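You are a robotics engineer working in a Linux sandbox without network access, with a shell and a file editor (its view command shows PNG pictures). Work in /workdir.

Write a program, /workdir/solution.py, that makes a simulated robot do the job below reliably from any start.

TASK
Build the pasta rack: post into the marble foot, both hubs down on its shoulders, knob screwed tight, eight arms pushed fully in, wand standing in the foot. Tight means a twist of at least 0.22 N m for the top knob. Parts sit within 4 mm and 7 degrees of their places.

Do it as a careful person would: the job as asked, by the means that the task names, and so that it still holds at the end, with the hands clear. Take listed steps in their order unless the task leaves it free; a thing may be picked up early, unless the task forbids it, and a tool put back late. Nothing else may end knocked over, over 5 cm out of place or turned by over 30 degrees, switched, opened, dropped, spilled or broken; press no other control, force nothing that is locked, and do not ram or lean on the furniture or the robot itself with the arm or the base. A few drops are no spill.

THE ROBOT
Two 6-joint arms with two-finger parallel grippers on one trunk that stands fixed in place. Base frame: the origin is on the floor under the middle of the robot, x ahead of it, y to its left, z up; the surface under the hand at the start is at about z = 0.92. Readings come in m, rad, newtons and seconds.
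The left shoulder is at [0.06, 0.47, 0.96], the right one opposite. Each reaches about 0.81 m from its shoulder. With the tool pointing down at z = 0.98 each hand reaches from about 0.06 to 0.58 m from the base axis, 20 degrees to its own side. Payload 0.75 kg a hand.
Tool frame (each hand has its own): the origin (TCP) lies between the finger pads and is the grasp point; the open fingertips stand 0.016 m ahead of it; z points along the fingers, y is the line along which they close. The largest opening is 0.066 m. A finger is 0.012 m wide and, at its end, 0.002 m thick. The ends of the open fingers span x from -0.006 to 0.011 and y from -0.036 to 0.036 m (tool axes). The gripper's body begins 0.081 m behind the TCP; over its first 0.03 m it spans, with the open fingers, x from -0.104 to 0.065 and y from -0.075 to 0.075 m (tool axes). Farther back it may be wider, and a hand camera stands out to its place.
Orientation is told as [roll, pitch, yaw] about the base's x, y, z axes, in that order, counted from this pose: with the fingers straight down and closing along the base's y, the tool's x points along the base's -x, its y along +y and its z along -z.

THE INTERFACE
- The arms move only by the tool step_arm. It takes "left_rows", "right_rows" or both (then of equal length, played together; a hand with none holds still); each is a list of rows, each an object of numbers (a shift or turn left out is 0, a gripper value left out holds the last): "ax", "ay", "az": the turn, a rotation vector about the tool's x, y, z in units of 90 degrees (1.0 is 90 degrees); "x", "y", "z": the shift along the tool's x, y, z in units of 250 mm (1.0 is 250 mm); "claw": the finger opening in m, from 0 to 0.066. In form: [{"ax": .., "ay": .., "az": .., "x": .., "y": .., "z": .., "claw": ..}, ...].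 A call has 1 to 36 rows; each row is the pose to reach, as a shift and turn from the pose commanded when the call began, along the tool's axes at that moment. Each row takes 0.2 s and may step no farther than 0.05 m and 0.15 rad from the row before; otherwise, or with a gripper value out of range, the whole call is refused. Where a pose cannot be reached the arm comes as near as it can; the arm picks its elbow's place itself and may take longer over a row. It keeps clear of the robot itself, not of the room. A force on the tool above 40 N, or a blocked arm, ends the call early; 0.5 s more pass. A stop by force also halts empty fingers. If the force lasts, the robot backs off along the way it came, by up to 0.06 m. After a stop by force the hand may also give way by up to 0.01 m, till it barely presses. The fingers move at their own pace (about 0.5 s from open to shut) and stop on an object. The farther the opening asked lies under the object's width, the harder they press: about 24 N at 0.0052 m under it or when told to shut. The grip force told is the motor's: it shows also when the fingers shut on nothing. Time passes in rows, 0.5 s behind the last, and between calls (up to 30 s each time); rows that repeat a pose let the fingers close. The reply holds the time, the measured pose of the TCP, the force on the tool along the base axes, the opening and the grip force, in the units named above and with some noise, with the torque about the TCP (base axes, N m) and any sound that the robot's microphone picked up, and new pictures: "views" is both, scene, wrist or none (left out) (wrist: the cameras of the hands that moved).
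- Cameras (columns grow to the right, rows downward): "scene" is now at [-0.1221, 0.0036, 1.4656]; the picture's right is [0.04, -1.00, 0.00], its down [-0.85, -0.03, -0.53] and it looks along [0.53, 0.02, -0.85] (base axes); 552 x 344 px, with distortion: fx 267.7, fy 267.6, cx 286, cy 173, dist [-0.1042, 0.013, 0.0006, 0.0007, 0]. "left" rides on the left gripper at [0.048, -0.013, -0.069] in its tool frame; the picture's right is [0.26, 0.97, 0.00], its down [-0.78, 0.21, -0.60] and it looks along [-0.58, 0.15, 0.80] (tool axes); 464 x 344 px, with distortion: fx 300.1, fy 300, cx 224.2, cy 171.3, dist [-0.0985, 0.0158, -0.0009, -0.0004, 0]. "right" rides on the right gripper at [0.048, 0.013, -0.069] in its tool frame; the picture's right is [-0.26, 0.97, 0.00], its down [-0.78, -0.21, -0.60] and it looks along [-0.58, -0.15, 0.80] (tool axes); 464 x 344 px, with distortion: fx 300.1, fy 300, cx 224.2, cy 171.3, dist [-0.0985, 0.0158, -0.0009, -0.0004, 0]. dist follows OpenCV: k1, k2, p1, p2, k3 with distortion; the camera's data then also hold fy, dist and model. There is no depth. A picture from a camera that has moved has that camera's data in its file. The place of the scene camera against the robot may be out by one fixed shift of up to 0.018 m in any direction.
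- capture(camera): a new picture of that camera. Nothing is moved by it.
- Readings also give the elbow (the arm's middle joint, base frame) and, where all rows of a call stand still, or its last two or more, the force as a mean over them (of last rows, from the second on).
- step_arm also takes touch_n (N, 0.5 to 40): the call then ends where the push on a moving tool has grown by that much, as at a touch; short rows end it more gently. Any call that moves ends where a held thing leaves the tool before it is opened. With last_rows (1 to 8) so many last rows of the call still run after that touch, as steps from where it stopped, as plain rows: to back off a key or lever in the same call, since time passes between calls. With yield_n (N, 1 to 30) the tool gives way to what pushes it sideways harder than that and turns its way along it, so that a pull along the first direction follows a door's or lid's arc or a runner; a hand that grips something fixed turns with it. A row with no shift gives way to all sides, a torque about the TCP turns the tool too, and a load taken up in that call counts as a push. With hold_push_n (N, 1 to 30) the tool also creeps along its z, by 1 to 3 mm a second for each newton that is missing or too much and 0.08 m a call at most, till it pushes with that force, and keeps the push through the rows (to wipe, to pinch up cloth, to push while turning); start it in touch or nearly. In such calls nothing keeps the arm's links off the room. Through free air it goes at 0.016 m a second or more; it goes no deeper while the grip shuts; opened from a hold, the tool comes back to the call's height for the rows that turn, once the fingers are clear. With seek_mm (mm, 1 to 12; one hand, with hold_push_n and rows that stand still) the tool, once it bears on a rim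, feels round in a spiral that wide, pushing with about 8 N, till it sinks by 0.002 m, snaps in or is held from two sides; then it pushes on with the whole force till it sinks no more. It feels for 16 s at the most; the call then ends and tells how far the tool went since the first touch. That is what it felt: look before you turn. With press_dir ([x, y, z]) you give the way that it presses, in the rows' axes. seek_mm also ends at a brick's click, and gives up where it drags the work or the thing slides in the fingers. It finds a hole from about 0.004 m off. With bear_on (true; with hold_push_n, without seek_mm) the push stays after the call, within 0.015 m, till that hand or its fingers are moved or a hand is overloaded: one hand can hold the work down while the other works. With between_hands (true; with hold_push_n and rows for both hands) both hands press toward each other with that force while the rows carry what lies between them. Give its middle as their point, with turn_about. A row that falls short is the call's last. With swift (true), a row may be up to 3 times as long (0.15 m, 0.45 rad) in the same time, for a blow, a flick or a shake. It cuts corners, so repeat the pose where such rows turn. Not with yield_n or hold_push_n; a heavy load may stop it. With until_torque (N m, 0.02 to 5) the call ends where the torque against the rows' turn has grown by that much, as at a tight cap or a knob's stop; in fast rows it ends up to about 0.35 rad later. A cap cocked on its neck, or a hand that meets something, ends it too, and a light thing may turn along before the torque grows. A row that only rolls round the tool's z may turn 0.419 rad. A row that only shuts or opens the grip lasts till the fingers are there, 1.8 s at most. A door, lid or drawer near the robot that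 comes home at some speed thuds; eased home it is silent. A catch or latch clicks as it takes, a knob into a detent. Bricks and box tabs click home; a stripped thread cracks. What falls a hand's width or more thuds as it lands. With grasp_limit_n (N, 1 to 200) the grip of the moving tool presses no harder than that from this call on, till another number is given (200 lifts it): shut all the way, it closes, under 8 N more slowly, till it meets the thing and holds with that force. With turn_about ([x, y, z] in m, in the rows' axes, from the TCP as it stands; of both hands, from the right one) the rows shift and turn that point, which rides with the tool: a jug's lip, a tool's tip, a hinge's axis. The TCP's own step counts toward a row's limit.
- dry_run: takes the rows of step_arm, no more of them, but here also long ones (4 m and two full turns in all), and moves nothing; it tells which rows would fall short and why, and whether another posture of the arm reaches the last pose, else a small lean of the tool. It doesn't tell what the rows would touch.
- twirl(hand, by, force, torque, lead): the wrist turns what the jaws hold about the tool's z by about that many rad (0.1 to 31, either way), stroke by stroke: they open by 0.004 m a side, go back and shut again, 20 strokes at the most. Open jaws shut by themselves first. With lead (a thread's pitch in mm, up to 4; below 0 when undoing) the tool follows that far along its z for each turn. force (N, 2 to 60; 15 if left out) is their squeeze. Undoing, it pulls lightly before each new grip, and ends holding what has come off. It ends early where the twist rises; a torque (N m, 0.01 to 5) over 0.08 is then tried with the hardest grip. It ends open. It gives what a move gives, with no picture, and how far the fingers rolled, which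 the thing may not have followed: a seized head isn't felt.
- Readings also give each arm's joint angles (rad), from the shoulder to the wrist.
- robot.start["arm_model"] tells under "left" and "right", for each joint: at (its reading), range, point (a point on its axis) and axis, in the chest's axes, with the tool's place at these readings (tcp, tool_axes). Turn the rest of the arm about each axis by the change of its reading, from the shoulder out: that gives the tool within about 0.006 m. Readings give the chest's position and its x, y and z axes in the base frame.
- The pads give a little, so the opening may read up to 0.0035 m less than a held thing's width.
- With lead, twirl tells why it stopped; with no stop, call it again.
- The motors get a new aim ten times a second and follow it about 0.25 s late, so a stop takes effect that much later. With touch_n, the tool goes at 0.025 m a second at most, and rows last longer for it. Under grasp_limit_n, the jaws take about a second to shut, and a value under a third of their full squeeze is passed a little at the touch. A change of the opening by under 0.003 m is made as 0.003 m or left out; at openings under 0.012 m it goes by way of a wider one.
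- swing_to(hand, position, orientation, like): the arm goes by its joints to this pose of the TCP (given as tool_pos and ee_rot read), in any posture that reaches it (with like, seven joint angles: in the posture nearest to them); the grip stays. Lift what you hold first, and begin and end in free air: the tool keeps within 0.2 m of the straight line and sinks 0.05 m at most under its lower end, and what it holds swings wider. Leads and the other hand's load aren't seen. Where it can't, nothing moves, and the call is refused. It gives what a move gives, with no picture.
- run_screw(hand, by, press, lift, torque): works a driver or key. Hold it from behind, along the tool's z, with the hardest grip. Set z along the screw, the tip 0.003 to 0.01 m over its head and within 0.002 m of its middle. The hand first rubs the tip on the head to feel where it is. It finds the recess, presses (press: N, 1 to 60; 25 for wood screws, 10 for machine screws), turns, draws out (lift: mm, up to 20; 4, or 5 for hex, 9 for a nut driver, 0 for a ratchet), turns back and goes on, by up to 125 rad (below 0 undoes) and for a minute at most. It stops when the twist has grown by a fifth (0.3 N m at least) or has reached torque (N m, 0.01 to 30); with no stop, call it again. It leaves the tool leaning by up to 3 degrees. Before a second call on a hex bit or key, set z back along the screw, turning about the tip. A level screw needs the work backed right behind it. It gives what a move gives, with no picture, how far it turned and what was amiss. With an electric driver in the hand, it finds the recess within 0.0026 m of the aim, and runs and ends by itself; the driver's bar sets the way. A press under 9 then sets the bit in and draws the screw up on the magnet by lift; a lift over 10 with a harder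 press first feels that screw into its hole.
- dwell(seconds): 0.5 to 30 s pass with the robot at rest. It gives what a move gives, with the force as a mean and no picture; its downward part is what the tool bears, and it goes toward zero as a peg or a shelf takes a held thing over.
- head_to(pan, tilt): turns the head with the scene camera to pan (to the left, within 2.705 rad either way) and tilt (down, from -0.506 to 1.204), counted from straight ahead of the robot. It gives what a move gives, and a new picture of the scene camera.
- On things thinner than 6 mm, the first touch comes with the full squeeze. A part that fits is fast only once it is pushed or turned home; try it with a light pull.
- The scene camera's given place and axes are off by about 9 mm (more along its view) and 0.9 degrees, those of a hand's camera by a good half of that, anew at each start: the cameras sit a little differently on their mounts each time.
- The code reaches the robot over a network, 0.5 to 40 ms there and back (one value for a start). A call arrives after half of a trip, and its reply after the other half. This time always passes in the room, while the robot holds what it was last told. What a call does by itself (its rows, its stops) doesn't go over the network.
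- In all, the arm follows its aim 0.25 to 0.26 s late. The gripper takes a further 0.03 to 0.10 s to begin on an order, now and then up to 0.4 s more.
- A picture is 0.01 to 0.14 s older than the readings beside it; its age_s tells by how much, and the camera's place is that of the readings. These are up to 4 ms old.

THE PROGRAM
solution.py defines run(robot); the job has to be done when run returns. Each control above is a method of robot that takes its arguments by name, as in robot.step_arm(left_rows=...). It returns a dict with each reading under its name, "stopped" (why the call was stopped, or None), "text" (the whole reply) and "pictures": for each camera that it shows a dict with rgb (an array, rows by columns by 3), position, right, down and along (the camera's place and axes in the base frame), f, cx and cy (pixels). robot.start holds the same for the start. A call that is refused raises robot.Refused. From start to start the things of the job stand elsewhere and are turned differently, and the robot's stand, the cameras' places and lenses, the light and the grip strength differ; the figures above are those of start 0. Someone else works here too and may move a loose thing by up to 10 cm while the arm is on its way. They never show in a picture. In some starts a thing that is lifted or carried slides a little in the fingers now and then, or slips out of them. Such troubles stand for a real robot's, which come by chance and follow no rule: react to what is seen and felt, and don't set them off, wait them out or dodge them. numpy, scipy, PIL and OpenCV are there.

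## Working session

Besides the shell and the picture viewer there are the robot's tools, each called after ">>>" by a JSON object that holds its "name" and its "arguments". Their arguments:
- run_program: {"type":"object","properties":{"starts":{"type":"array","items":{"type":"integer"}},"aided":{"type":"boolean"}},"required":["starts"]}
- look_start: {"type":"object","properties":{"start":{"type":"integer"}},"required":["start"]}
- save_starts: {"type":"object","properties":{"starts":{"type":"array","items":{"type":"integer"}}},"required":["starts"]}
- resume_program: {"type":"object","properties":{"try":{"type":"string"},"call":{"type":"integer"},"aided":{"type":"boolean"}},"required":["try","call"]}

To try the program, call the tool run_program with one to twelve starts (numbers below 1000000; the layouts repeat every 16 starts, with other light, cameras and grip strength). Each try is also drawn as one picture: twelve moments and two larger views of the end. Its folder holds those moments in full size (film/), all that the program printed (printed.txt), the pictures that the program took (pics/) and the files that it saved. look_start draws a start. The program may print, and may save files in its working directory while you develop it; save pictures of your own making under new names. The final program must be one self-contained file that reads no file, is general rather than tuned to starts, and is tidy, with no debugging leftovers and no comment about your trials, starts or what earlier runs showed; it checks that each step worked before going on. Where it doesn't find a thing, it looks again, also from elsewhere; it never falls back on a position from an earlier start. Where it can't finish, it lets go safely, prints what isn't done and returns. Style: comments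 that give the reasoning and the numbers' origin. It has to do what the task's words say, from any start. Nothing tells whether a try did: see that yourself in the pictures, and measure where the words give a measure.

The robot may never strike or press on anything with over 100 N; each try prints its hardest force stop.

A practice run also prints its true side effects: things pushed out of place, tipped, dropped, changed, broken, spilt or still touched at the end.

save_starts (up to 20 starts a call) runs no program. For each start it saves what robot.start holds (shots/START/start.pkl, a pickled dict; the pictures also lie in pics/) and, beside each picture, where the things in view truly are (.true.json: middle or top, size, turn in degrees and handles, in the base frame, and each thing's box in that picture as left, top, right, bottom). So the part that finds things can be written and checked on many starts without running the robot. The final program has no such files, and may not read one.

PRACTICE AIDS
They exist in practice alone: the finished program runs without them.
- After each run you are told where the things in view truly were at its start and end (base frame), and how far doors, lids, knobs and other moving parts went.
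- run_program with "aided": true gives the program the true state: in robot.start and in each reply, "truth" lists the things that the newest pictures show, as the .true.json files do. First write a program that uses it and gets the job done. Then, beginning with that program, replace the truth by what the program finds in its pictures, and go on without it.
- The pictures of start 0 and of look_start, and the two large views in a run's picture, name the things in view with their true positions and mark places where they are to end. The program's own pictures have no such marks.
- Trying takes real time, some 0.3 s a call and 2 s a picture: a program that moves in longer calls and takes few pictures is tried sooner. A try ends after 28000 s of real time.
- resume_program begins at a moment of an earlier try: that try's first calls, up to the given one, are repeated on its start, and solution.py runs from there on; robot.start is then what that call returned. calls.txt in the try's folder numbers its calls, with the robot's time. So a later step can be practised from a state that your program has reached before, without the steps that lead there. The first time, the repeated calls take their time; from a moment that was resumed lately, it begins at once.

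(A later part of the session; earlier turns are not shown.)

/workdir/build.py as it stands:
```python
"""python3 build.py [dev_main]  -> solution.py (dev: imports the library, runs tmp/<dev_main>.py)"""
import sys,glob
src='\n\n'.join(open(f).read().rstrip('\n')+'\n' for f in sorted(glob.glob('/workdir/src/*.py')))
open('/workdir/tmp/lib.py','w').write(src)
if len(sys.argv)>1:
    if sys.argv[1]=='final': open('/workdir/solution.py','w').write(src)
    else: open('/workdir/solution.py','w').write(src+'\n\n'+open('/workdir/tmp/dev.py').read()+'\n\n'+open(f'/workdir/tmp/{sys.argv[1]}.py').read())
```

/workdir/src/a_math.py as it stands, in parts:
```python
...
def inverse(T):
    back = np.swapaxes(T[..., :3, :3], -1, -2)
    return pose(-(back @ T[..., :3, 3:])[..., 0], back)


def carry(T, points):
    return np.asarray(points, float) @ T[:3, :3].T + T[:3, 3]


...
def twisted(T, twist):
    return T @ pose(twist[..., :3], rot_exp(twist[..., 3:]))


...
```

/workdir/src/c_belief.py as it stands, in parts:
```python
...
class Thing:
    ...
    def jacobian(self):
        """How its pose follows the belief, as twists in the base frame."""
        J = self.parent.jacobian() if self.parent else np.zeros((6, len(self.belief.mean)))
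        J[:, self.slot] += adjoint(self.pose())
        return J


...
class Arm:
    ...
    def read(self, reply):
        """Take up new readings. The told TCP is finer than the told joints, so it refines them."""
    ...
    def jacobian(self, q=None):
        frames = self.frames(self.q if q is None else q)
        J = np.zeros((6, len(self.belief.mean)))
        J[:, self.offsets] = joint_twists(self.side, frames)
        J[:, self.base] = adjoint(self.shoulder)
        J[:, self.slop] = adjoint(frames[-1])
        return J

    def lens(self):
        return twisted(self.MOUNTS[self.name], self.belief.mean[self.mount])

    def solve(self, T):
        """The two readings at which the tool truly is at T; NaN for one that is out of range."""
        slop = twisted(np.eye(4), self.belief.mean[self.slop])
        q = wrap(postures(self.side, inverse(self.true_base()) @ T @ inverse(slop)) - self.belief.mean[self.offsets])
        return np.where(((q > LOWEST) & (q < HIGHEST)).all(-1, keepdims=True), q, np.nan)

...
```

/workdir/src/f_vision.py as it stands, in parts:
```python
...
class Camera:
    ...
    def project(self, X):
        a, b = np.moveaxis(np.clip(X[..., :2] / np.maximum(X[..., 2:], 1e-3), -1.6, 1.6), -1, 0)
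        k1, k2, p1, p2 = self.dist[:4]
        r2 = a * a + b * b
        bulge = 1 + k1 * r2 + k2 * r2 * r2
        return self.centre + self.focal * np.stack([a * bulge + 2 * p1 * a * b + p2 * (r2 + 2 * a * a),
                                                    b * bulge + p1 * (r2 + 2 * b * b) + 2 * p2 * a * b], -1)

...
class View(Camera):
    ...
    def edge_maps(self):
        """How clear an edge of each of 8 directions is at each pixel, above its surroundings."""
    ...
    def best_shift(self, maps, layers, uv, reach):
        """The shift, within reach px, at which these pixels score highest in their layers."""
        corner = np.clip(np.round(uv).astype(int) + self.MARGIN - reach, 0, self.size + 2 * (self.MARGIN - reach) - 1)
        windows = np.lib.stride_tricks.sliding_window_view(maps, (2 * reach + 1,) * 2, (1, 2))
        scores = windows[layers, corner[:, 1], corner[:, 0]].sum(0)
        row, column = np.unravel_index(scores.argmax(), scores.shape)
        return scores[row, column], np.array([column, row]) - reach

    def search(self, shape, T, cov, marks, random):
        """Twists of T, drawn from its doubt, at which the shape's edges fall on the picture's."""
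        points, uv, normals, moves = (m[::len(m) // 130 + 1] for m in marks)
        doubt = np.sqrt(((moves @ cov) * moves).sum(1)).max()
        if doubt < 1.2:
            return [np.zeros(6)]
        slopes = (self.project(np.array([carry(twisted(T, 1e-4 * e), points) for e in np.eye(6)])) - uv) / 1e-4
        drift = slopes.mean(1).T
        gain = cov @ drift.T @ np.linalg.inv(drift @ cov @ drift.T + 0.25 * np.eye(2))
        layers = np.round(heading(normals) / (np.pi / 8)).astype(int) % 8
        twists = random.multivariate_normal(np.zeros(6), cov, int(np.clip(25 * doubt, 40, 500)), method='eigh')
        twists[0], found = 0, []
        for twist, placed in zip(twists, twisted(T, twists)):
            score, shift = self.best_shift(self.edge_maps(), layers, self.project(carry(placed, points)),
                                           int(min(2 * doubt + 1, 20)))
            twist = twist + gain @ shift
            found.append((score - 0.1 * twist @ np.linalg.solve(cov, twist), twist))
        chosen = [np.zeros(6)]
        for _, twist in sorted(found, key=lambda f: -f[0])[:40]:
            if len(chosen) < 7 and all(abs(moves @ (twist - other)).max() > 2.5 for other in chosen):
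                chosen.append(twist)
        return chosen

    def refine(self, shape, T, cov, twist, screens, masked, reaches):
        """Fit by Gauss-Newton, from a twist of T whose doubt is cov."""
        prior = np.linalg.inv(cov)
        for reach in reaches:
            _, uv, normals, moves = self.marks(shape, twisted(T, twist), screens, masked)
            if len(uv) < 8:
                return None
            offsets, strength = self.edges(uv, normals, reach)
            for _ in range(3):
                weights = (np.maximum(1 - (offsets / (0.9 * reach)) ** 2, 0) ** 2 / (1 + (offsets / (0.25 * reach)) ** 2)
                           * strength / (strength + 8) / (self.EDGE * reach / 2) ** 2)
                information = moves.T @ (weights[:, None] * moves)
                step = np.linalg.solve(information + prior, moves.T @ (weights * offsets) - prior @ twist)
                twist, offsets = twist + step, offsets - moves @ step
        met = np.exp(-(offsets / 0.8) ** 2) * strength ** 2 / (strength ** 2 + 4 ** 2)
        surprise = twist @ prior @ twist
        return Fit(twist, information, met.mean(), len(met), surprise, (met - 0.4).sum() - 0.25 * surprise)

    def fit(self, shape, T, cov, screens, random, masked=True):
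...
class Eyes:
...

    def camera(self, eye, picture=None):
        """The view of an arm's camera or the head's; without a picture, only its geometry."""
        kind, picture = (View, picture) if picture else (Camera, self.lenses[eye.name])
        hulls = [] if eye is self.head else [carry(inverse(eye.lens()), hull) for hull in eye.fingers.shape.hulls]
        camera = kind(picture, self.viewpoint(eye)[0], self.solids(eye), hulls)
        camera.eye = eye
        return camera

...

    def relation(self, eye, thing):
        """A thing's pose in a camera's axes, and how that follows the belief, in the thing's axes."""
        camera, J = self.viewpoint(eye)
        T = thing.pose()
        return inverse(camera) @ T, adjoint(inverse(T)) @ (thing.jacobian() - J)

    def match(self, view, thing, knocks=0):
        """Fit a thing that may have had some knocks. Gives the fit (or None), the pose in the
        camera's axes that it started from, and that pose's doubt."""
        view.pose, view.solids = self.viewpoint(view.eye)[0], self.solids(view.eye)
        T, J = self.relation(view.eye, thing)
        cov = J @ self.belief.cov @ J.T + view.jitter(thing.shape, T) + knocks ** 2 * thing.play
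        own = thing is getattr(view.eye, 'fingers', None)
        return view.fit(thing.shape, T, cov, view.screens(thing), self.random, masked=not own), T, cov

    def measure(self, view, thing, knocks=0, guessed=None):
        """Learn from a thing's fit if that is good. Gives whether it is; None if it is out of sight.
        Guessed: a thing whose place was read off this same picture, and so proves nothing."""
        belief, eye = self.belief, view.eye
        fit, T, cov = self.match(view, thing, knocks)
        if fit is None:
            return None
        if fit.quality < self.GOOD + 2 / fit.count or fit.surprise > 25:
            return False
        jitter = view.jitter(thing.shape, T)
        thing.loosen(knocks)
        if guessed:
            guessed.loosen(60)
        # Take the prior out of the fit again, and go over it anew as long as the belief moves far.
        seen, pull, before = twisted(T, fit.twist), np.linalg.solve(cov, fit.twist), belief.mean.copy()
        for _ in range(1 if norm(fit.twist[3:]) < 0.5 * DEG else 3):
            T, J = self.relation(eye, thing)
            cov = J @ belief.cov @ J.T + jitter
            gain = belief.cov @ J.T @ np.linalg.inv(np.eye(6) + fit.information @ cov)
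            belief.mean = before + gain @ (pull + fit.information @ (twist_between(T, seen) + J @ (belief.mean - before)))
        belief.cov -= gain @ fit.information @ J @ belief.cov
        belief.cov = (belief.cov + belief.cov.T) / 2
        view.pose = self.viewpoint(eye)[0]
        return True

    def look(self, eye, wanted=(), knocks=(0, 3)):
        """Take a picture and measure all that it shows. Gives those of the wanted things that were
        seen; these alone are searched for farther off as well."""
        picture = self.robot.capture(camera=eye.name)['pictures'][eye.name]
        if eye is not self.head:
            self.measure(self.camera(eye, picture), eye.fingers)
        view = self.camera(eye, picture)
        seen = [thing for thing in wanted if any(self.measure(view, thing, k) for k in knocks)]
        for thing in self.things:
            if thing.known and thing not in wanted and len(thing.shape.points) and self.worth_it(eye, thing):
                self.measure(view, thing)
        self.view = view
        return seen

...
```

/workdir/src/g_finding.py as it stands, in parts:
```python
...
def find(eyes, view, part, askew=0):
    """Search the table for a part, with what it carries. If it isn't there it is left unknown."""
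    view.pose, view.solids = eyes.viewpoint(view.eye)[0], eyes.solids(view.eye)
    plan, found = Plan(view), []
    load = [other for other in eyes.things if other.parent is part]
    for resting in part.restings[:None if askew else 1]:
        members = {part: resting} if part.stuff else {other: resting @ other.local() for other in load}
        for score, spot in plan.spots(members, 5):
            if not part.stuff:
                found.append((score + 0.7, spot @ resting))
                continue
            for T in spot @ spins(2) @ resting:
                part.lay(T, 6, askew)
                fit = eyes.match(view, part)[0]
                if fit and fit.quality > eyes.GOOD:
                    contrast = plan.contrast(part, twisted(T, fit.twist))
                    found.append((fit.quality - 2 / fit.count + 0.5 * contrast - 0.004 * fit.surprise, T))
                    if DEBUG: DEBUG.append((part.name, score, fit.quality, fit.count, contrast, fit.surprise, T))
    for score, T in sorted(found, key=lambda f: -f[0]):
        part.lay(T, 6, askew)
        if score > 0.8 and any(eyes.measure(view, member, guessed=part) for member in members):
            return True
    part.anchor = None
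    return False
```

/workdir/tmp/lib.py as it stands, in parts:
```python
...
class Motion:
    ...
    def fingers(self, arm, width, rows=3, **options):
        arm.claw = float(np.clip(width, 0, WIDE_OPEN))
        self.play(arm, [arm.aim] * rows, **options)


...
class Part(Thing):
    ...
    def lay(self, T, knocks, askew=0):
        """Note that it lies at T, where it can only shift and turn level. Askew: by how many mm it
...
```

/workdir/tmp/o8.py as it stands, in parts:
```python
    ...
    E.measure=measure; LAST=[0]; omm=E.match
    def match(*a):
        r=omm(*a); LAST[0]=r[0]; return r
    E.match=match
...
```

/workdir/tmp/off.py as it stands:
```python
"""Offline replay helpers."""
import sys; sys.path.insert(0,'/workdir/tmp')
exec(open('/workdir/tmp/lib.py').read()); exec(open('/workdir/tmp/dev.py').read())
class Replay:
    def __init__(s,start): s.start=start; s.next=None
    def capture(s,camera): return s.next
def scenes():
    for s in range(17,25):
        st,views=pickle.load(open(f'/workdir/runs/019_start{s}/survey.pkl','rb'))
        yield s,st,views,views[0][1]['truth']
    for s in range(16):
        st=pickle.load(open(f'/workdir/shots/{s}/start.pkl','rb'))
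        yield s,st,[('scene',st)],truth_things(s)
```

```bash
cd /workdir && cat > tmp/ed.py <<'E'
def sub(p,*pairs):
    p='/workdir/'+p; s=open(p).read()
    for a,b in pairs:
        assert a in s,(p,a); s=s.replace(a,b)
    open(p,'w').write(s)
def between(p,a,b,new):
    p='/workdir/'+p; s=open(p).read(); i=s.index(a); j=len(s) if b is None else s.index(b,i)
    open(p,'w').write(s[:i]+new+s[j:])
E
python3 - <<'E'
exec(open('/workdir/tmp/ed.py').read())
between('src/f_vision.py',"        twists = random.multivariate_normal(","    def refine(",'''        # Round by round, ever more closely about the best few of the round before.
        best, share = np.zeros((1, 6)), 1.0
        while share * doubt > 1.2 and share > 0.03:
            draws = random.multivariate_normal(np.zeros(6), cov * share ** 2, int(np.clip(25 * doubt * share, 40, 400)), method='eigh')
            draws[:len(best)] = 0
            twists, found = best[np.arange(len(draws)) % len(best)] + draws, []
            for twist, placed in zip(twists, twisted(T, twists)):
                score, shift = self.best_shift(self.edge_maps(), layers, self.project(carry(placed, points)),
                                               int(min(2 * doubt * share ** 1.5 + 1, 20)))
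                twist = twist + gain @ shift
                found.append((score - 0.1 * twist @ np.linalg.solve(cov, twist), twist))
            best = []
            for _, twist in sorted(found, key=lambda f: -f[0])[:60]:
                if len(best) < 12 and all(abs(moves @ (twist - other)).max() > 2.5 for other in best):
                    best.append(twist)
            best, share = np.array(best), share * 0.35
        return [np.zeros(6), *best[:6]]

''')
sub('src/f_vision.py',("        if fit.quality < self.GOOD + 2 / fit.count or","        # The black fingers have few edges, but clear ones.\n        if fit.quality < (0.8 if thing.name == 'fingers' else self.GOOD + 2 / fit.count) or"))
E
python3 build.py; python3 tmp/o8.py 17 18 19 20 > tmp/a.txt & cd /workdir; sleep 2; python3 tmp/o8.py 21 22 23 24 >tmp/b.txt; wait; cat tmp/a.txt tmp/b.txt
```

```text
start 17
  l 8.0mm 0.8d 0.6s fing!:0.41/2 foot:0.77/3 post:0.95/4 knob:0.87/3 fails 1
  l 5.5mm 0.7d 0.5s fing!:0.51/2 foot:0.84/3 post:0.91/4 pale:0.88/1 fails 1
  l 3.7mm 0.6d 0.4s fing!:0.45/11 pale:0.91/1 post:0.93/1 dark:0.77/4 fails 1
  l 1.4mm 0.5d 0.3s fing!:0.44/4 foot:0.81/5 post:0.86/1 knob:0.84/2 fails 1
  l 0.8mm 0.2d 0.5s fing:0.98/2 knob:0.74/0 foot:0.78/0 post:0.92/1 pale:0.95/3 fails 0
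  r 1.1mm 0.3d 0.5s fing:0.97/5 foot:0.84/3 rod :0.96/4 fails 0
  r 0.9mm 0.3d 0.3s fing:0.93/0 foot:0.96/1 pale:0.85/2 fails 0
  r 1.9mm 0.4d 0.6s fing:0.91/0 rod :0.74/1 wand:0.92/3 rod :0.85/1 rod :0.89/1 fails 0
  r 0.8mm 0.2d 0.2s fing:0.95/0 foot:0.86/5 fails 0
  r 1.1mm 0.2d 0.5s fing:0.92/0 rod :0.97/2 rod :0.95/1 rod :0.96/1 rod :0.98/1 fails 0
  off [ 0.82 -0.1  -0.07 -3.88 -0.11  1.84] [-0.1 -0.3  1.5  0.4  0.1  0. ] [ 1.1 -1.5 11.2  0.1 -0.3 -0.1]
  off [-0.47  0.22 -0.11  2.12 -0.3   2.21] [ 3.8  0.9 -0.   0.2 -0.1  0. ] [-5.4  2.7 -0.1 -0.1 -0.4  0.4]
  err [[3, 5], [1, 4], [2, 5], [2, 5], [3, 5], [4, 4], [6, 4]]
start 18
  l 8.0mm 0.8d 0.5s fing!:0.52/5 foot:0.82/4 post:0.91/0 dark:0.91/2 fails 1
  l 1.1mm 0.3d 0.4s fing:0.96/3 foot:0.94/3 post:0.86/1 dark:0.79/3 fails 0
  l 1.3mm 0.3d 0.2s fing:0.98/1 pale:0.90/4 post:0.99/1 fails 0
  l 0.8mm 0.2d 0.3s fing:0.96/0 foot:0.82/3 post:0.86/3 dark:0.87/2 fails 0
  l 1.9mm 0.4d 0.2s fing:0.96/0 knob:0.88/1 fails 0
  r 7.8mm 0.8d 0.6s fing!:0.69/2 foot:0.74/7 rod :0.85/1 rod :0.87/0 dark:0.73/1 fails 1
  r 4.1mm 0.7d 0.4s fing!:0.48/13 foot:0.79/3 fails 1
  r 1.3mm 0.3d 0.7s fing:0.87/5 rod :0.77/5 wand:0.84/6 rod :0.77/2 rod :0.82/1 fails 0
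  r 0.7mm 0.2d 0.3s fing:0.82/0 foot:0.76/5 rod :0.82/2 rod :0.89/1 dark:0.71/5 fails 0
  r 1.0mm 0.2d 0.3s fing:0.95/1 rod :0.75/2 foot:0.74/3 rod :0.78/1 rod :0.79/1 fails 0
  off [ 0.41  0.07 -0.27 -0.09  0.08 -0.25] [-4.5 -3.8  1.6  0.1  0.2  0. ] [ 0.4 -0.8 -2.4 -0.5  0.7 -0.1]
  off [ 0.68 -0.31  0.28 -3.42  3.87  1.04] [ 3.6 -0.9 -1.5 -0.5 -0.   0. ] [ 3.8 -0.7 10.3 -0.1 -0.1  0.6]
  err [[-8, -8], [-5, -5], [-5, -7], [-6, -7], [-3, -6], [-8, -7], [-11, -8]]
start 19
  l 1.0mm 0.3d 0.4s fing:0.97/4 foot:0.82/2 post:0.92/2 dark:0.85/6 fails 0
  l 0.9mm 0.3d 0.2s fing:0.93/0 foot:0.95/2 dark:0.85/0 fails 0
  l 1.0mm 0.2d 0.2s fing:0.93/0 pale:0.90/1 post:0.80/2 dark:0.79/1 fails 0
  l 0.7mm 0.2d 0.2s fing:0.92/0 foot:0.94/0 post:0.92/0 pale:0.92/3 fails 0
  l 1.4mm 0.3d 0.2s fing:0.98/0 knob:0.75/1 pale:0.87/1 dark:0.84/3 fails 0
  r 7.8mm 0.8d 0.5s fing!:0.74/0 foot:0.85/6 rod :0.97/3 rod :0.98/2 fails 1
  r 0.7mm 0.3d 0.4s fing:0.93/1 foot:0.83/3 rod :0.98/1 rod :0.99/1 dark:0.86/8 fails 0
  r 1.1mm 0.3d 0.4s fing:0.95/0 rod :0.97/5 rod :0.99/0 rod :0.98/1 rod :0.98/1 fails 0
  r 0.6mm 0.2d 0.2s fing:0.96/0 foot:0.82/3 rod :0.94/2 rod :0.98/1 rod :0.98/1 fails 0
  r 1.0mm 0.2d 0.2s fing:0.90/1 rod :0.96/3 foot:0.70/1 fails 0
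  off [ 0.29  0.02 -0.33 -1.13  1.39  3.52] [4.  0.7 1.1 0.3 0.  0. ] [-0.7 -6.8 -6.  -0.2  0.3 -0. ]
  off [ 0.28  0.17  0.28 -0.38 -2.44  5.31] [-4.5  0.7 -0.8 -0.1 -0.6  0. ] [ 2.1 -0.2  2.5  0.1 -0.3  0.3]
  err [[1, 2], [0, 2], [1, 2], [0, 3], [1, 2], [1, 1], [3, 0]]
start 20
  l 1.0mm 0.3d 0.5s fing:0.96/4 foot:0.85/5 post:0.93/2 dark:0.76/5 fails 0
  l 0.9mm 0.3d 0.3s fing:0.88/0 foot:0.87/1 post:0.89/0 dark:0.73/5 fails 0
  l 1.7mm 0.3d 0.3s fing:0.96/0 pale:0.95/1 foot:0.72/4 dark:0.85/10 fails 0
  l 0.8mm 0.2d 0.2s fing:0.93/0 foot:0.88/1 fails 0
  l 1.0mm 0.2d 0.3s fing:0.95/1 knob:0.87/1 post:0.90/3 pale:0.98/1 fails 0
  r 1.1mm 0.3d 0.6s fing:0.93/2 foot:0.73/2 rod :0.94/7 rod :0.91/6 fails 0
  r 0.9mm 0.3d 0.3s fing:0.93/0 foot:0.78/8 rod :0.94/3 rod :0.98/1 fails 0
  r 2.1mm 0.4d 0.3s fing:0.94/0 rod :0.98/3 fails 0
  r 0.9mm 0.2d 0.2s fing:0.97/0 foot:0.89/2 rod :0.97/2 rod :0.95/1 fails 0
  r 0.9mm 0.2d 0.3s fing:0.95/0 rod :0.96/4 rod :0.99/2 rod :0.98/1 rod :0.98/1 fails 0
  off [-0.92 -0.05 -0.06  3.52 -0.65 -0.86] [ 3.1  3.2  2.8 -0.1  0.2  0. ] [-0.1  5.3  1.2  0.1  0.6 -0.3]
  off [-0.32  0.1   0.26  0.04 -1.13  1.01] [-1.  -1.3  3.6  0.1  0.2  0. ] [-0.6  3.2 -7.2  0.3  0.2 -0. ]
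  err [[5, -1], [5, -1], [5, -2], [5, -1], [6, -1], [3, -2], [2, -3]]
start 21
  l 8.1mm 0.8d 0.6s fing!:0.47/8 foot:0.71/1 dark:0.76/3 fails 1
  l 5.2mm 0.7d 0.5s fing!:0.68/2 foot:0.87/1 post:0.80/1 dark:0.86/3 fails 1
  l 3.8mm 0.6d 0.5s fing!:0.46/5 pale:0.94/1 foot:0.93/3 dark:0.67/1 knob:0.86/1 fails 1
  l 0.8mm 0.2d 0.3s fing:0.96/1 foot:0.88/3 dark:0.85/1 fails 0
  l 1.7mm 0.2d 0.2s fing:0.98/0 knob:0.61/2 foot:0.97/4 pale:0.92/2 fails 0
  r 1.1mm 0.4d 0.4s fing:0.96/3 foot:0.86/1 fails 0
  r 1.0mm 0.3d 0.2s fing:0.97/1 foot:0.81/1 fails 0
  r 1.8mm 0.4d 0.2s fing:0.96/0 rod :0.94/2 foot:0.94/1 fails 0
  r 0.7mm 0.2d 0.1s fing:0.94/0 foot:0.81/7 post:0.84/1 dark:0.90/0 fails 0
  r 1.2mm 0.3d 0.3s fing:0.85/0 rod :0.96/7 rod :0.98/3 rod :0.97/2 rod :0.95/14 fails 0
  off [-0.02 -0.04 -0.08 -0.32 -0.15  0.29] [ 1.1 -0.4  1.3  0.2  0.2  0. ] [-2.9  0.9 -2.5 -0.4  0.4 -0. ]
  off [ 0.06  0.   -0.07 -0.38  0.06  0.2 ] [ 1.6 -0.2  0.2  0.   0.1  0. ] [  1.8  -2.6 -11.    0.1  -0.2  -0.1]
  err [[3, 0], [2, 2], [3, 1], [2, 0], [2, 2], [3, -1], [2, -1]]
start 22
  l 8.0mm 0.8d 0.5s fing!:0.52/5 foot:0.78/1 post:0.84/1 fails 1
  l 4.7mm 0.7d 0.5s fing!:0.52/6 foot:0.82/4 post:0.73/0 dark:0.82/1 fails 1
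  l 2.2mm 0.3d 0.3s fing:0.93/3 pale:0.87/1 foot:0.65/1 knob:0.67/0 fails 0
  l 0.8mm 0.2d 0.2s fing:0.95/0 foot:0.72/3 post:0.82/2 fails 0
  l 1.3mm 0.2d 0.1s fing:0.95/0 knob:0.62/0 pale:0.92/2 dark:0.72/4 fails 0
  r 7.8mm 0.8d 0.6s fing!:0.58/0 foot:0.79/2 post:0.92/1 rod :0.99/2 fails 1
  r 4.3mm 0.5d 0.4s fing!:0.39/2 foot:0.97/2 post:0.89/1 rod :0.98/0 rod :0.98/1 fails 1
  r 2.4mm 0.5d 0.5s fing!:0.59/2 rod :0.88/1 foot:0.91/2 wand:0.99/5 rod :0.93/1 fails 1
  r 1.3mm 0.5d 0.2s fing!:0.56/7 foot:0.85/1 fails 1
  r 1.0mm 0.3d 0.4s fing:0.94/6 rod :0.98/1 rod :0.97/2 rod :0.97/1 rod :0.98/0 fails 0
  off [-0.22  0.11 -0.16  0.71 -0.62  2.3 ] [-1.3  0.4  0.5  0.  -0.   0. ] [-3.8 -7.8  5.8 -0.2 -0.2  0.3]
  off [-0.01  0.35 -0.1  -0.51  0.51  0.55] [ 1.7  0.4 -0.3  0.1 -0.2  0. ] [ 3.3 -2.2  8.5  0.1 -0.1  0.5]
  err [[2, -1], [1, 0], [1, 0], [2, -1], [1, 0], [2, -1], [-2, -1]]
start 23
  l 8.0mm 0.8d 0.5s fing!:0.62/7 foot:0.92/3 pale:0.83/4 fails 1
  l 4.9mm 0.6d 0.6s fing!:0.55/10 foot:0.86/3 pale:0.86/0 dark:0.90/1 fails 1
  l 2.5mm 0.6d 0.4s fing!:0.79/3 pale:0.89/1 post:0.94/3 dark:0.87/2 fails 1
  l 0.8mm 0.2d 0.3s fing:0.92/3 foot:0.86/2 post:0.95/1 pale:0.92/1 fails 0
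  l 1.6mm 0.3d 0.2s fing:0.96/1 knob:0.81/2 pale:0.92/1 dark:0.87/1 fails 0
  r 1.1mm 0.4d 0.5s fing:0.93/6 foot:0.83/2 rod !:0.21/3 rod :0.86/18 fails 1
  r 1.0mm 0.3d 0.3s fing:0.92/0 foot:0.79/5 rod !:0.09/0 rod !:0.63/1 fails 2
  r 2.4mm 0.5d 0.1s fing:0.84/0 rod !:0.96/28 fails 1
  r 0.8mm 0.2d 0.1s fing:0.96/0 foot:0.89/11 fails 0
  r 1.9mm 0.4d 0.2s fing:0.86/0 rod !:0.96/40 foot!:0.37/2 fails 2
  off [ 1.54  0.09 -0.1  -3.52 -1.14 -3.36] [-0.6 -0.5  2.1  0.4  0.1  0. ] [ 4.7 -1.8 -1.9  0.1  0.1  0. ]
  off [ 0.08  0.01  0.25 -1.21  1.38 -0.66] [2.3 1.4 5.5 0.  0.2 0. ] [  4.9   2.  -11.2  -0.    0.1   0.5]
  err [[-1, -1], [2, 1], [2, 0], [0, 1], [3, -1], [14, 28], [12, -4]]
start 24
  l 8.0mm 0.8d 0.6s fing!:0.52/3 foot:0.86/2 post:0.89/6 dark:0.67/10 fails 1
  l 4.9mm 0.7d 0.4s fing!:0.72/3 foot:0.79/1 dark:0.63/10 fails 1
  l 3.9mm 0.6d 0.3s fing!:0.53/0 pale:0.95/3 dark:0.90/15 knob:0.74/2 fails 1
  l 1.8mm 0.5d 0.3s fing!:0.71/2 foot:0.92/3 dark:0.77/13 fails 1
  l 1.4mm 0.2d 0.4s fing:0.98/4 knob:0.80/3 foot:0.70/1 pale:0.88/1 fails 0
  r 1.0mm 0.3d 0.6s fing:0.89/2 foot:0.75/2 rod :0.69/1 rod :0.73/1 fails 0
  r 1.0mm 0.2d 0.1s fing:0.90/1 foot:0.86/10 dark:0.77/5 fails 0
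  r 1.1mm 0.3d 0.2s fing:0.95/1 rod :0.88/2 rod :0.94/3 rod :0.83/2 rod :0.89/2 fails 0
  r 0.7mm 0.2d 0.1s fing:0.91/1 foot:0.73/2 post:0.84/7 rod :0.88/2 dark:0.68/10 fails 0
  r 0.9mm 0.2d 0.2s fing:0.91/1 rod :0.78/1 rod :0.91/4 rod :0.93/4 rod :0.88/2 fails 0
  off [ 0.12  0.17 -0.32 -1.48  1.26  1.68] [0.5 1.  2.2 0.2 0.3 0. ] [ 1.7  1.8  3.4 -0.1 -0.2 -0.2]
  off [ 0.37 -0.05 -0.28 -0.62  0.61  1.49] [ 1.9  1.5  0.  -0.2  0.1  0. ] [-2.   5.1  1.7  0.1  0.1 -0. ]
  err [[-1, 3], [-1, 4], [-2, 4], [-2, 3], [-3, 5], [0, 3], [0, 3]]
```

```bash
cd /workdir && python3 - <<'E'
exec(open('/workdir/tmp/ed.py').read())
sub('src/f_vision.py',
("""    def relation(self, eye, thing):""","""    def relation(self, eye, thing, share=1.0):"""),
("@ (thing.jacobian() - J)\n\n    def match","@ (thing.jacobian() - share * J)\n\n    def match"),
("def match(self, view, thing, knocks=0):","def match(self, view, thing, knocks=0, guessed=None):"),
("""        camera's axes that it started from, and that pose's doubt.\"\"\"""","""        camera's axes that it started from, and that pose's doubt. Guessed: a thing whose place was
        read off this same picture. That shares most of the camera's error, and proves nothing.\"\"\""""),
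("        T, J = self.relation(view.eye, thing)\n        cov = J @ self","        T, J = self.relation(view.eye, thing, 0.25 if guessed else 1)\n        cov = J @ self"),
("""if it is out of sight.
        Guessed: a thing whose place was read off this same picture, and so proves nothing.\"\"\"""","""if it is out of sight.\"\"\""""),
("self.match(view, thing, knocks)","self.match(view, thing, knocks, guessed)"),
("    def camera(self, eye, picture=None):","    def camera(self, eye, picture=None, masked=True):"),
("""        hulls = [] if eye is self.head else [carry(inverse(eye.lens()), hull) for hull in eye.fingers.shape.hulls]
""","""        hulls = [carry(inverse(eye.lens()), hull) for hull in eye.fingers.shape.hulls] if masked and eye is not self.head else []
"""),
("self.measure(self.camera(eye, picture), eye.fingers)","self.measure(self.camera(eye, picture, masked=False), eye.fingers)"))
sub('src/g_finding.py',("eyes.match(view, part)[0]","eyes.match(view, part, guessed=part)[0]"),("        part.lay(T, 6, askew)\n        if score","        part.lay(T, 6 if part.stuff else 3, askew)\n        if score"))
sub('tmp/o8.py',("def match(*a):\n        r=omm(*a)","def match(*a,**k):\n        r=omm(*a,**k)"),("log[:5]","log[:4]"))
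E
python3 build.py; python3 tmp/o8.py 17 18 19 20 > tmp/a.txt & cd /workdir; sleep 2; python3 tmp/o8.py 21 22 23 24 >tmp/b.txt; wait; cat tmp/a.txt tmp/b.txt | cut -c1-110 | grep -v "fails 0$" | head -70;  python3 tmp/o5.py | cut -c1-170
```

```text
start 17
  off [ 0.79 -0.04 -0.07 -3.88 -0.11  1.83] [ 0.9 -0.8  1.4  0.4  0.   0. ] [ 1.2 -1.5 11.1  0.1 -0.3 -0.1]
  off [-0.56  0.31 -0.16  2.14 -0.3   2.19] [ 4.   0.9  0.5  0.2 -0.1  0. ] [-5.4  2.7 -0.1 -0.1 -0.4  0.4]
  err [[4, 4], [2, 4], [3, 5], [3, 5], [4, 5], [5, 4], [5, 4]]
start 18
  off [ 0.46  0.15 -0.3  -0.12  0.07 -0.29] [-4.1 -3.6  1.8  0.1  0.2  0. ] [ 0.4 -0.8 -2.4 -0.5  0.7 -0.1]
  off [ 0.61 -0.32  0.26 -3.42  3.87  1.03] [ 3.2 -0.7 -1.7 -0.5 -0.   0. ] [ 3.7 -0.7 10.3 -0.1 -0.1  0.6]
  err [[-8, -8], [-4, -5], [-4, -6], [-6, -7], [-3, -6], [-8, -8], [-11, -8]]
start 19
  off [ 0.27  0.02 -0.33 -1.12  1.38  3.51] [4.1 0.7 1.1 0.3 0.  0. ] [-0.7 -6.8 -6.  -0.2  0.3 -0. ]
  off [ 0.27  0.2   0.26 -0.38 -2.45  5.3 ] [-4.4  0.7 -0.8 -0.1 -0.6  0. ] [ 2.1 -0.2  2.5  0.1 -0.3  0.3]
  err [[2, 2], [0, 2], [1, 2], [0, 3], [1, 2], [1, 1], [3, 1]]
start 20
  off [-0.91 -0.04 -0.07  3.52 -0.65 -0.86] [ 3.1  3.3  2.8 -0.1  0.2  0. ] [-0.1  5.3  1.2  0.1  0.6 -0.3]
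  off [-0.33  0.12  0.25  0.04 -1.13  1.02] [-1.2 -1.3  3.7  0.1  0.2  0. ] [-0.6  3.2 -7.2  0.3  0.2 -0. ]
  err [[4, -1], [5, -1], [5, -2], [5, -1], [6, -1], [3, -2], [2, -3]]
start 21
  off [-0.02 -0.17 -0.03 -0.31 -0.15  0.34] [ 1.  -0.4  1.4  0.3  0.2  0. ] [-2.9  0.8 -2.5 -0.5  0.4 -0. ]
  off [ 0.09 -0.03 -0.06 -0.39  0.04  0.19] [ 1.7 -0.   0.5 -0.   0.1  0. ] [  1.7  -2.6 -11.    0.1  -0.2  -0
  err [[3, 0], [2, 2], [2, 1], [2, 0], [2, 1], [2, -1], [2, -1]]
start 22
  off [-0.23  0.07 -0.14  0.71 -0.63  2.24] [-1.3  0.1  0.8  0.   0.   0. ] [-3.8 -7.9  5.8 -0.2 -0.2  0.3]
  off [-0.    0.34 -0.07 -0.51  0.49  0.54] [ 1.6  0.3 -0.5  0.1 -0.2  0. ] [ 3.3 -2.3  8.5  0.  -0.1  0.5]
  err [[2, -1], [1, 0], [1, 0], [2, -1], [1, 0], [2, -1], [-2, -1]]
start 23
  r 1.4mm 0.3d 0.1s fing:0.86/0 rod :0.96/4 foot!:0.39/0 fails 1
  off [ 1.37  0.08  0.01 -3.6  -1.14 -3.31] [-0.1 -1.6  1.5  0.3 -0.   0. ] [ 4.6 -1.8 -1.9  0.1  0.1  0.1]
  off [-0.13  0.12 -0.04 -1.35  1.37 -0.96] [0.9 2.2 3.5 0.2 0.5 0. ] [  4.9   2.  -11.2  -0.    0.1   0.5]
  err [[1, -1], [2, 1], [3, 0], [1, 1], [3, 0], [1, -2], [-1, -2]]
start 24
  off [ 0.15  0.1  -0.31 -1.51  1.27  1.74] [0.1 0.8 2.1 0.2 0.3 0. ] [ 1.7  1.6  3.4 -0.2 -0.2 -0.2]
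  off [ 0.41 -0.05 -0.27 -0.62  0.6   1.51] [ 1.8  1.3 -0.2 -0.2  0.   0. ] [-2.   5.1  1.7  0.1  0.1 -0. ]
  err [[-1, 3], [-2, 4], [-2, 4], [-3, 3], [-3, 4], [0, 3], [0, 3]]
17 | foot 0/1 +1.26 holeOK 0.54,0.05 | post 5/1 +1.12 -0.83 rods 9 | rest 1/1 | pale 5/1 +1.20 | dark 7/1 +1.02 | knob 5/5 +1.18 -0.73 7s
18 | foot 0/1 +1.10 -0.96 holeOK 0.64,0.08 | post 5/1 +1.29 -0.96 rods 9 | rest 7/0 | pale 6/1 +1.05 | dark 2/0 +1.01 | knob 4/5 +1.16 -0.69 8s
19 | foot 0/1 +1.17 -0.95 holeOK 0.40,0.04 | post 5/2 +1.15 -0.87 rods 9 | rest 8/1 | pale 4/1 +1.04 -0.67 | dark 3/1 +0.96 | knob 5/7 +1.19 -0.68 8s
20 | foot 0/0 +1.29 holeOK 0.63,0.09 | post 5/1 +1.27 -1.00 rods 9 | rest 3/0 | pale 4/1 +1.13 -0.77 | dark 3/1 +1.06 | knob 5/2 +1.21 -0.54 7s
21 | foot 0/0 +1.25 holeOK 0.56,0.08 | post 2/0 +1.32 -1.00 rods 9 | rest 4/0 | pale 3/0 +1.26 | dark 4/0 +1.07 | knob 4/1 +1.13 -0.60 7s
22 | foot 0/0 +1.27 holeOK 0.45,0.07 | post 3/1 +1.31 -1.01 rods 9 | rest 2/0 | pale 5/0 +1.19 | dark 4/1 +1.02 | knob 5/7 +1.03 -0.60 8s
23 | foot 0/1 +1.10 -1.00 holeOK 0.55,0.06 | post 3/0 +1.12 -0.83 rods 9 | rest 3/0 | pale 3/1 +1.08 -0.62 | dark 2/1 +0.97 | knob 4/1 +1.13 -0.65 8s
24 | foot 0/0 +1.19 -1.02 holeOK 0.55,0.06 | post 8/0 +1.29 -1.02 rods 9 | rest 6/0 | pale 10/0 +1.23 -0.74 | dark 8/1 +0.99 | knob 12/1 +1.13 -0.73 8s
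 0 | foot 0/1 +1.16 -1.01 holeOK 0.60,0.10 | post 6/1 +1.22 -0.87 rods 9 | rest 7/1 | pale 4/2 +1.12 -0.64 | dark 2/0 +0.88 -0.66 | knob 8/1 +1.13 -0.66 8s
 1 | foot 0/0 +1.20 -1.08 holeOK 0.59,0.10 | post 2/0 +1.31 -1.01 rods 9 | rest 7/1 | pale 2/0 +1.20 -0.51 | dark 2/0 +0.97 | knob 2/5 +1.05 -0.63 8s
 2 | foot 0/1 +1.27 holeOK 0.46,0.09 | post 5/1 +1.29 -1.00 rods 9 | rest 5/0 | pale 5/0 +1.03 -0.78 | dark 5/0 +1.05 -0.62 | knob 7/5 +1.06 -0.64 8s
 3 | foot 0/0 +1.28 holeOK 0.47,0.08 | post 3/1 +1.32 -1.10 rods 9 | rest 2/1 | pale 4/0 +1.12 | dark 2/1 +0.98 | knob 4/2 +1.05 8s
 4 | foot 0/1 +1.19 -1.07 holeOK 0.66,0.08 | post 7/1 +1.27 -1.05 rods 9 | rest 3/1 | pale 7/1 +1.19 -0.45 | dark 6/1 +0.95 | knob 8/2 +0.93 -0.75 9s
 5 | foot 0/0 +1.20 holeOK 0.65,0.08 | post 3/0 +1.32 -0.98 rods 9 | rest 2/0 | pale 2/0 +1.30 | dark 1/0 +1.08 | knob 3/1 +0.99 -0.62 8s
 6 | foot 0/0 +1.31 holeOK 0.49,0.09 | post 1/0 +1.26 -0.96 rods 9 | rest 1/0 | pale 1/1 +1.13 | dark 1/0 +1.00 | knob 1/7 +1.18 -0.79 9s
 7 | foot 0/0 +1.29 holeOK 0.53,0.08 | post 2/1 +1.23 -0.95 rods 9 | rest 3/1 | pale 1/0 +1.16 -0.71 | dark 1/0 +1.02 | knob 2/2 +1.22 9s
 8 | foot 0/1 +1.28 holeOK 0.67,0.08 | post 4/1 +1.13 -0.87 rods 9 | rest 4/0 | pale 4/0 +1.03 | dark 3/0 +0.92 -0.59 | knob 6/1 +1.06 -0.61 10s
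 9 | foot 0/0 +1.19 holeOK 0.52,0.06 | post 3/1 +1.15 -0.88 rods 9 | rest 3/0 | pale 3/1 +1.12 | dark 4/1 +0.90 -0.60 | knob 5/4 +1.17 -0.76 9s
10 | foot 0/0 +1.09 holeOK 0.41,0.07 | post 2/1 +1.16 -0.82 rods 9 | rest 4/0 | pale 4/0 +1.13 -0.76 | dark 4/1 +0.87 -0.67 | knob 4/1 +1.18 -0.63 10s
11 | foot 0/0 +1.07 holeOK 0.58,0.05 | post 5/1 +1.18 -0.90 rods 9 | rest 1/0 | pale 4/1 +1.09 | dark 3/2 +0.96 | knob 3/1 +1.14 -0.66 10s
12 | foot 0/1 +1.24 holeOK 0.60,0.07 | post 4/0 +1.22 -0.93 rods 9 | rest 1/1 | pale 5/1 +1.12 | dark 4/0 +0.98 | knob 3/2 +1.17 10s
13 | foot 0/2 +1.24 holeOK 0.50,0.08 | post 9/1 +1.25 -0.94 rods 9 | rest 11/1 | pale 8/2 +1.16 -0.67 | dark 5/2 +1.06 -0.64 | knob 14/7 +1.21 -0.65 10s
14 | foot 0/0 +1.23 holeOK 0.75,0.08 | post 1/0 +1.11 -0.84 rods 9 | rest 2/0 | pale 2/1 +1.09 -0.47 | dark 3/1 +1.06 | knob 3/2 +1.20 -0.67 9s
15 | foot 0/1 +1.28 holeOK 0.53,0.09 | post 2/0 +1.32 -1.03 rods 9 | rest 9/1 | pale 5/1 +1.10 | dark 5/0 +0.96 | knob 6/0 +1.03 -0.67 9s
```

```bash
cd /workdir; for r in 011 013 015 017; do echo "=== $r"; awk '/^def fetch_aided/{f=1} f' runs/${r}_start0/solution.py | awk '/^def (run|put|insert)/{g=1} g' | cut -c1-260; done; echo; cat runs/011_start0/printed.txt | cut -c1-150 | head -70
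```

```text
=== 011
def run(robot):
    R,H,w,s=setup(robot,'/workdir/runs/010_start0/state_b.pkl')
    og=H.grasp
    def grasp(arm,part,c):
        print('grasp at',R.n,mmdeg(twist_between(c.tool,arm.pose())),arm.force); og(arm,part,c); print('  width',arm.width,arm.grip)
    H.grasp=grasp
    for part,seat in((w.pale,s.pale),(w.dark,s.dark)):
        c=fetch_aided(H,part,seat); print('held',c.arm.name,c.arm.width,c.arm.grip,R.n)
        save_state(H,part.name[0]+'0')
        F=Fitting(H,part,seat,c); F.stage(); F.motion.glide(F.arm,F.tool(seat.gates[0]+6*MM))
        print('seen',[t.name for t in F.watch(0.3*MM)],mmdeg(F.error()))
        for g in seat.gates:
            F.line_up(g+3*MM,0.4*MM); print('gate',mmdeg(F.error()),F.arm.force)
            if g!=seat.gates[0]:
                print('seen',[t.name for t in F.watch(0.3*MM,1)],mmdeg(F.error()))
                F.line_up(g+3*MM,0.4*MM); print(mmdeg(F.error()),F.arm.force)
            for h in(-2,-7):
                lag=F.advance(g+h*MM); print(h,round(lag/MM,1),mmdeg(F.error()),F.arm.force,F.arm.width)
        for h in np.r_[np.arange(g/MM-15,0,-12),0,-5]:
            lag=F.advance(h*MM); print(h,round(lag/MM,1),mmdeg(F.error()),F.arm.force,F.arm.width)
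            if lag>8*MM: return
        F.advance(F.height()); H.let_go(F.arm); part.put(seat.parent,seat.local,spread(0.5,(1,1,2)),spread(0.3,0.3))
        H.watch(F.eye,part,w.post,part.centre(),0.3*MM,2); print(mmdeg(twist_between(seat.local,part.local())))
        save_state(H,part.name[0]+'1')
=== 013
def run(robot):
    R,H,w,s=setup(robot,'/workdir/runs/012_start0/state_k1.pkl')
    part,seat=w.knob,s.knob; arm=part.parent; M=H.motion; S=Screwing(H,part,seat)
    base=seat.parent.pose()@seat.local
    def swing(grip,angles,h,**kw):
        path=[arm.q]
        for a in angles: path.append(arm.solve_near(shifted(base@turn('z',a)@grip,h*UP),path[-1]))
        assert not np.isnan(path).any()
        M.follow(arm,path[1:],**kw)
    def state(grip):
        K=inverse(base)@arm.pose()@inverse(grip); return heading(K[:3,0]),K[:3,3]
    grip=inverse(part.local()); a0,p=state(grip)
    arc=S.arc(arm,grip,[0.003]); print(a0/DEG,arc[0][0]/DEG,arc[-1][0]/DEG)
    span=(a0-arc[-1][0])%(2*np.pi)
    swing(grip,np.linspace(a0,a0-span,12)[1:],0.003,hold=2,learn=0); print('first',span/DEG,state(grip),arm.moment)
    M.glide(arm,shifted(base@turn('z',a0-span)@grip,state(grip)[1][2]*UP),learn=0)
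    part.put(seat.parent,seat.local@pose(0.006*UP),spread((.3,.3,1),(.5,.5,.1)),spread((.1,.1,1),.1)); H.let_go(arm)
    eye=H.other(arm)
    print(H.eyes.look(eye,[part]),mmdeg(twist_between(seat.local,part.local())))
    grip=grips(33.5,50,[((0,0,27),4,slanted(70),(0,1,0),0)]).poses[0]
    arc=S.arc(arm,grip,[0,0.006]); A=np.array([a for a,q in arc]); h=0.006; print(len(A))
    H.go(arm,H.posture(arm,shifted(base@turn('z',A[0])@grip,h*UP)@BACK,arc[0][1]),0.05,shoo=False)
    M.glide(arm,shifted(base@turn('z',A[0])@grip,h*UP))
    save_state(H,'k2')
    for k in range(30):
        M.settle(arm,shifted(base@turn('z',A[0])@grip,h*UP),1.2*MM,tries=3)
        M.fingers(arm,0,4); a1,p1=state(grip); m1=arm.moment[2]; wd=arm.width
        swing(grip,A[1:],h-0.001,hold=2,learn=0); a2,p2=state(grip); m2=arm.moment[2]; w2=arm.width
        M.fingers(arm,0.046,3); a3,p3=state(grip); m3=arm.moment[2]
        swing(grip,A[::-2].tolist()[1:]+[A[0]],h,hold=1)
        H.eyes.look(eye,[part],(1,3)); h=twist_between(seat.local,part.local())[2]
        print(k,'lag',round(wrap(a2-A[-1])/DEG,1),round(wrap(a3-A[-1])/DEG,1),p1*1e3,p2*1e3,m1,m2,m3,wd,w2,'h',round(h*1e3,2),R.n)
        if h<0.5*MM and k>3:
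            S.n=getattr(S,'n',0)+1
            if S.n>3: break
=== 015
def run(robot):
    R,H,w,s=setup(robot,'/workdir/runs/013_start0/state_k2.pkl'); R.n=381
    M=H.motion; arm=H.arms[0]; arm.claw=0.046; M.sync(arm); w.knob.put(w.post,s.knob.local,spread(1,1),spread(.1,.1)); H.let_go(arm)
    save_state(H,'r')
    part=w.rods[4]; holes=[s.rod(w.pale,k) for k in range(4)]
    seat=min(holes,key=lambda z:(z.parent.pose()@z.local)[1,3])
    c=H.fetch(part,seat); print('held',c.arm.name,c.arm.width,c.arm.grip,R.n, part.local()[:3]*1000)
    F=Fitting(H,part,seat,c); F.stage(); g=seat.gates[0]
    F.motion.glide(F.arm,F.tool(g+6*MM))
    print('seen',[t.name for t in F.watch(0.3*MM)],mmdeg(F.error()))
    F.line_up(g+3*MM,0.4*MM); print('gate',mmdeg(F.error()),F.arm.force)
    save_state(H,'r1'); p0=w.pale.pose()
    for h in np.arange(20,-22,-3):
        lag=F.advance(h*MM); r=H.eyes.look(F.eye,[part,w.pale,w.post],(1,3))
        print(h,round(lag/MM,1),mmdeg(F.error()),F.arm.force,len(r),mmdeg(twist_between(p0,w.pale.pose())),M.reply['text'][-60:] if 'ound' in M.reply['text'] else '')
        if norm(twist_between(p0,w.pale.pose())[:3])>9*MM: break
    save_state(H,'r2')
=== 017
def run(robot):
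    R,H,w,s=setup(robot,'/workdir/runs/016_start0/state_r1.pkl')
    M=H.motion
    part=w.rods[4]; holes=[s.rod(w.pale,k) for k in range(4)]
    seat=min(holes,key=lambda z:(z.parent.pose()@z.local)[0,3])
    arm=part.parent
    tools=(seat.parent.pose()@seat.local)@part.alike@inverse(part.local())
    tool=tools[norm(twist_between(arm.pose(),tools)[:,3:]).argmin()]
    F=Fitting(H,part,seat,Choice(0,arm,None,0,tool,arm.q))
    w.post.play=adjoint(pose(0.028*UP))@np.diag(spread((.1,.1,.05),(.5,.5,.3))**2)@adjoint(pose(0.028*UP)).T
    print(arm.q)
    def look():
        m,c=H.belief.mean.copy(),H.belief.cov.copy(); p0=w.pale.pose()
        w.post.loosen(2); part.loosen(0.5); r=H.eyes.look(F.eye,[w.pale,part,w.post],(0,))
        out=(len(r),mmdeg(F.error()),mmdeg(twist_between(p0,w.pale.pose())))
        H.belief.mean,H.belief.cov=m,c; return out
    h=21.5
    for k in range(40):
        q=arm.q.copy(); M.glide(arm,F.tool(h*MM),hold=1,learn=0.3); e=F.error()
        print(h,mmdeg(e),M.ways[arm],np.round((arm.q-q)*1e3),arm.force,*(look() if h<20 else ()))
        if norm(e[:2])<0.9*MM: h-=2.5
        if h<-14: break

grasp at 67 [-0.2 -0.7  0.6 -0.   0.1 -0. ] [ 4.4 -2.9 -3.7]
  width 0.0634 23.9
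grasp at 75 [ 0.3 -0.7  0.3 -0.2  0.  -0.1] [-4.2 -8.8 -6. ]
  width 0.0292 24.2
held right 0.0292 24.1 78
[state p0 at call 78, t=127]
seen ['pale hub', 'post'] [  1.2   0.8 109.7  -0.6   0.8   0.4]
gate [  0.   -0.3 110.4  -0.3   0.   -0. ] [ -2.3 -11.4  -6.5]
-2 2.8 [ -0.1  -0.  108.8   0.3  -0.   -0. ] [ 4.5 11.3  3.8] 0.0292
-7 -0.6 [  0.1   1.2 100.4   0.    0.1   0.2] [ 2.3 13.2  3.6] 0.0292
gate [-0.1  0.4 96.8 -0.2  0.1  0.1] [-0.5  3.4  3.5]
seen ['pale hub', 'post'] [ 0.2  1.1 96.1 -0.3  0.1  0.2]
[ 0.2 -0.2 97.2 -0.1 -0.1 -0. ] [0.  0.8 3.3]
-2 -0.8 [ 0.2  0.8 91.2  0.1  0.   0.2] [ 1.8 12.   1.4] 0.0292
-7 -0.4 [ 0.2  0.8 86.6  0.2  0.2  0.2] [ 3.2 13.   3.5] 0.0292
gate [-0.3  0.1 68.5 -0.1  0.2 -0. ] [ -0.8 -10.8  -5. ]
seen ['pale hub', 'post'] [-0.4  0.3 69.5 -0.   0.   0. ]
[-0.  -0.1 69.1  0.2  0.1 -0. ] [0.  3.1 3.9]
-2 0.5 [ 0.3  0.7 63.5  0.2  0.1 -0. ] [0.2 1.5 4.7] 0.0292
-7 -0.6 [ 0.1  0.2 57.4  0.   0.3  0. ] [ 1.9 12.4  2. ] 0.0292
50.0 0.2 [ 0.5 -0.1 50.2 -0.1  0.1  0. ] [1.2 1.1 3.6] 0.0292
38.0 0.1 [-0.4  0.2 38.1  0.   0.2 -0.1] [1.4 1.4 3.3] 0.0292
26.0 -0.2 [-0.3  0.2 25.8  0.   0.2 -0.1] [0.2 1.5 2.5] 0.0292
14.0 0.2 [ 0.2 -0.3 14.2  0.   0.1 -0.3] [0.8 1.3 1.8] 0.0292
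2.0 -1.0 [-0.2  0.3  1.   0.2  0.2  0. ] [-0.2  1.1  1.9] 0.0292
0.0 0.7 [-0.2  0.3  0.7  0.   0.1  0.1] [0.2 2.4 3.7] 0.0292
-5.0 5.5 [-0.1 -0.3  0.5  0.  -0.6  0. ] [1.4 2.8 6.3] 0.0292
[-0.3 -0.   0.1 -0.1 -0.2  0.1]
[state p1 at call 134, t=212]
grasp at 141 [ 0.4 -0.7 -0.5 -0.1 -0.1  0.1] [ 1.4 -0.5  3.5]
  width 0.0634 24.5
grasp at 150 [-0.6  0.1  0.4 -0.2 -0.1  0. ] [ -1.6 -12.3  -2.7]
  width 0.0292 23.7
held right 0.0292 23.9 153
[state d0 at call 153, t=250]
seen ['post', 'dark hub'] [-0.2  1.2 49.9 -0.1  0.7  0.7]
gate [-0.7  0.  47.5  0.2 -0.3 -0.2] [-0.8 -0.1  1.2]
-2 -0.3 [-0.4  0.5 40.7  0.4  0.   0.2] [ 2.7 14.7  3.3] 0.0292
-7 -0.6 [-0.   0.2 35.4  0.3  0.   0.1] [0.2 2.8 3.4] 0.0292
gate [ 0.   0.2 31.1  0.2  0.1  0. ] [0.6 2.2 4.2]
seen ['post', 'dark hub'] [ 0.4  0.2 29.4  0.2  0.2  0. ]
[ 0.   0.1 32.7  0.  -0.2  0. ] [0.6 1.6 3.2]
-2 -0.4 [ 0.   0.3 26.6 -0.   0.2  0. ] [ 3.  12.7  4. ] 0.0292
-7 1.4 [ 0.1  0.  23.4  0.   0.2 -0. ] [ 2.4 11.   2.5] 0.0292
14.0 1.8 [-0.1  0.  15.8  0.   0.1 -0. ] [ 3.4 12.3  2.6] 0.0292
2.0 -0.0 [ 1.1  0.2  2.  -0.2  0.   0.3] [-0.4  3.9  3.6] 0.0292
0.0 0.3 [ 1.2  0.1  0.3 -0.4  0.2  0.3] [1.4 1.9 5.4] 0.0292
-5.0 5.2 [ 0.8  0.4  0.2 -1.  -0.3  0.2] [2.6 6.1 8.7] 0.0292
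[-0.1  0.   0.1 -0.4  0.3  0.1]
[state d1 at call 192, t=318]
```

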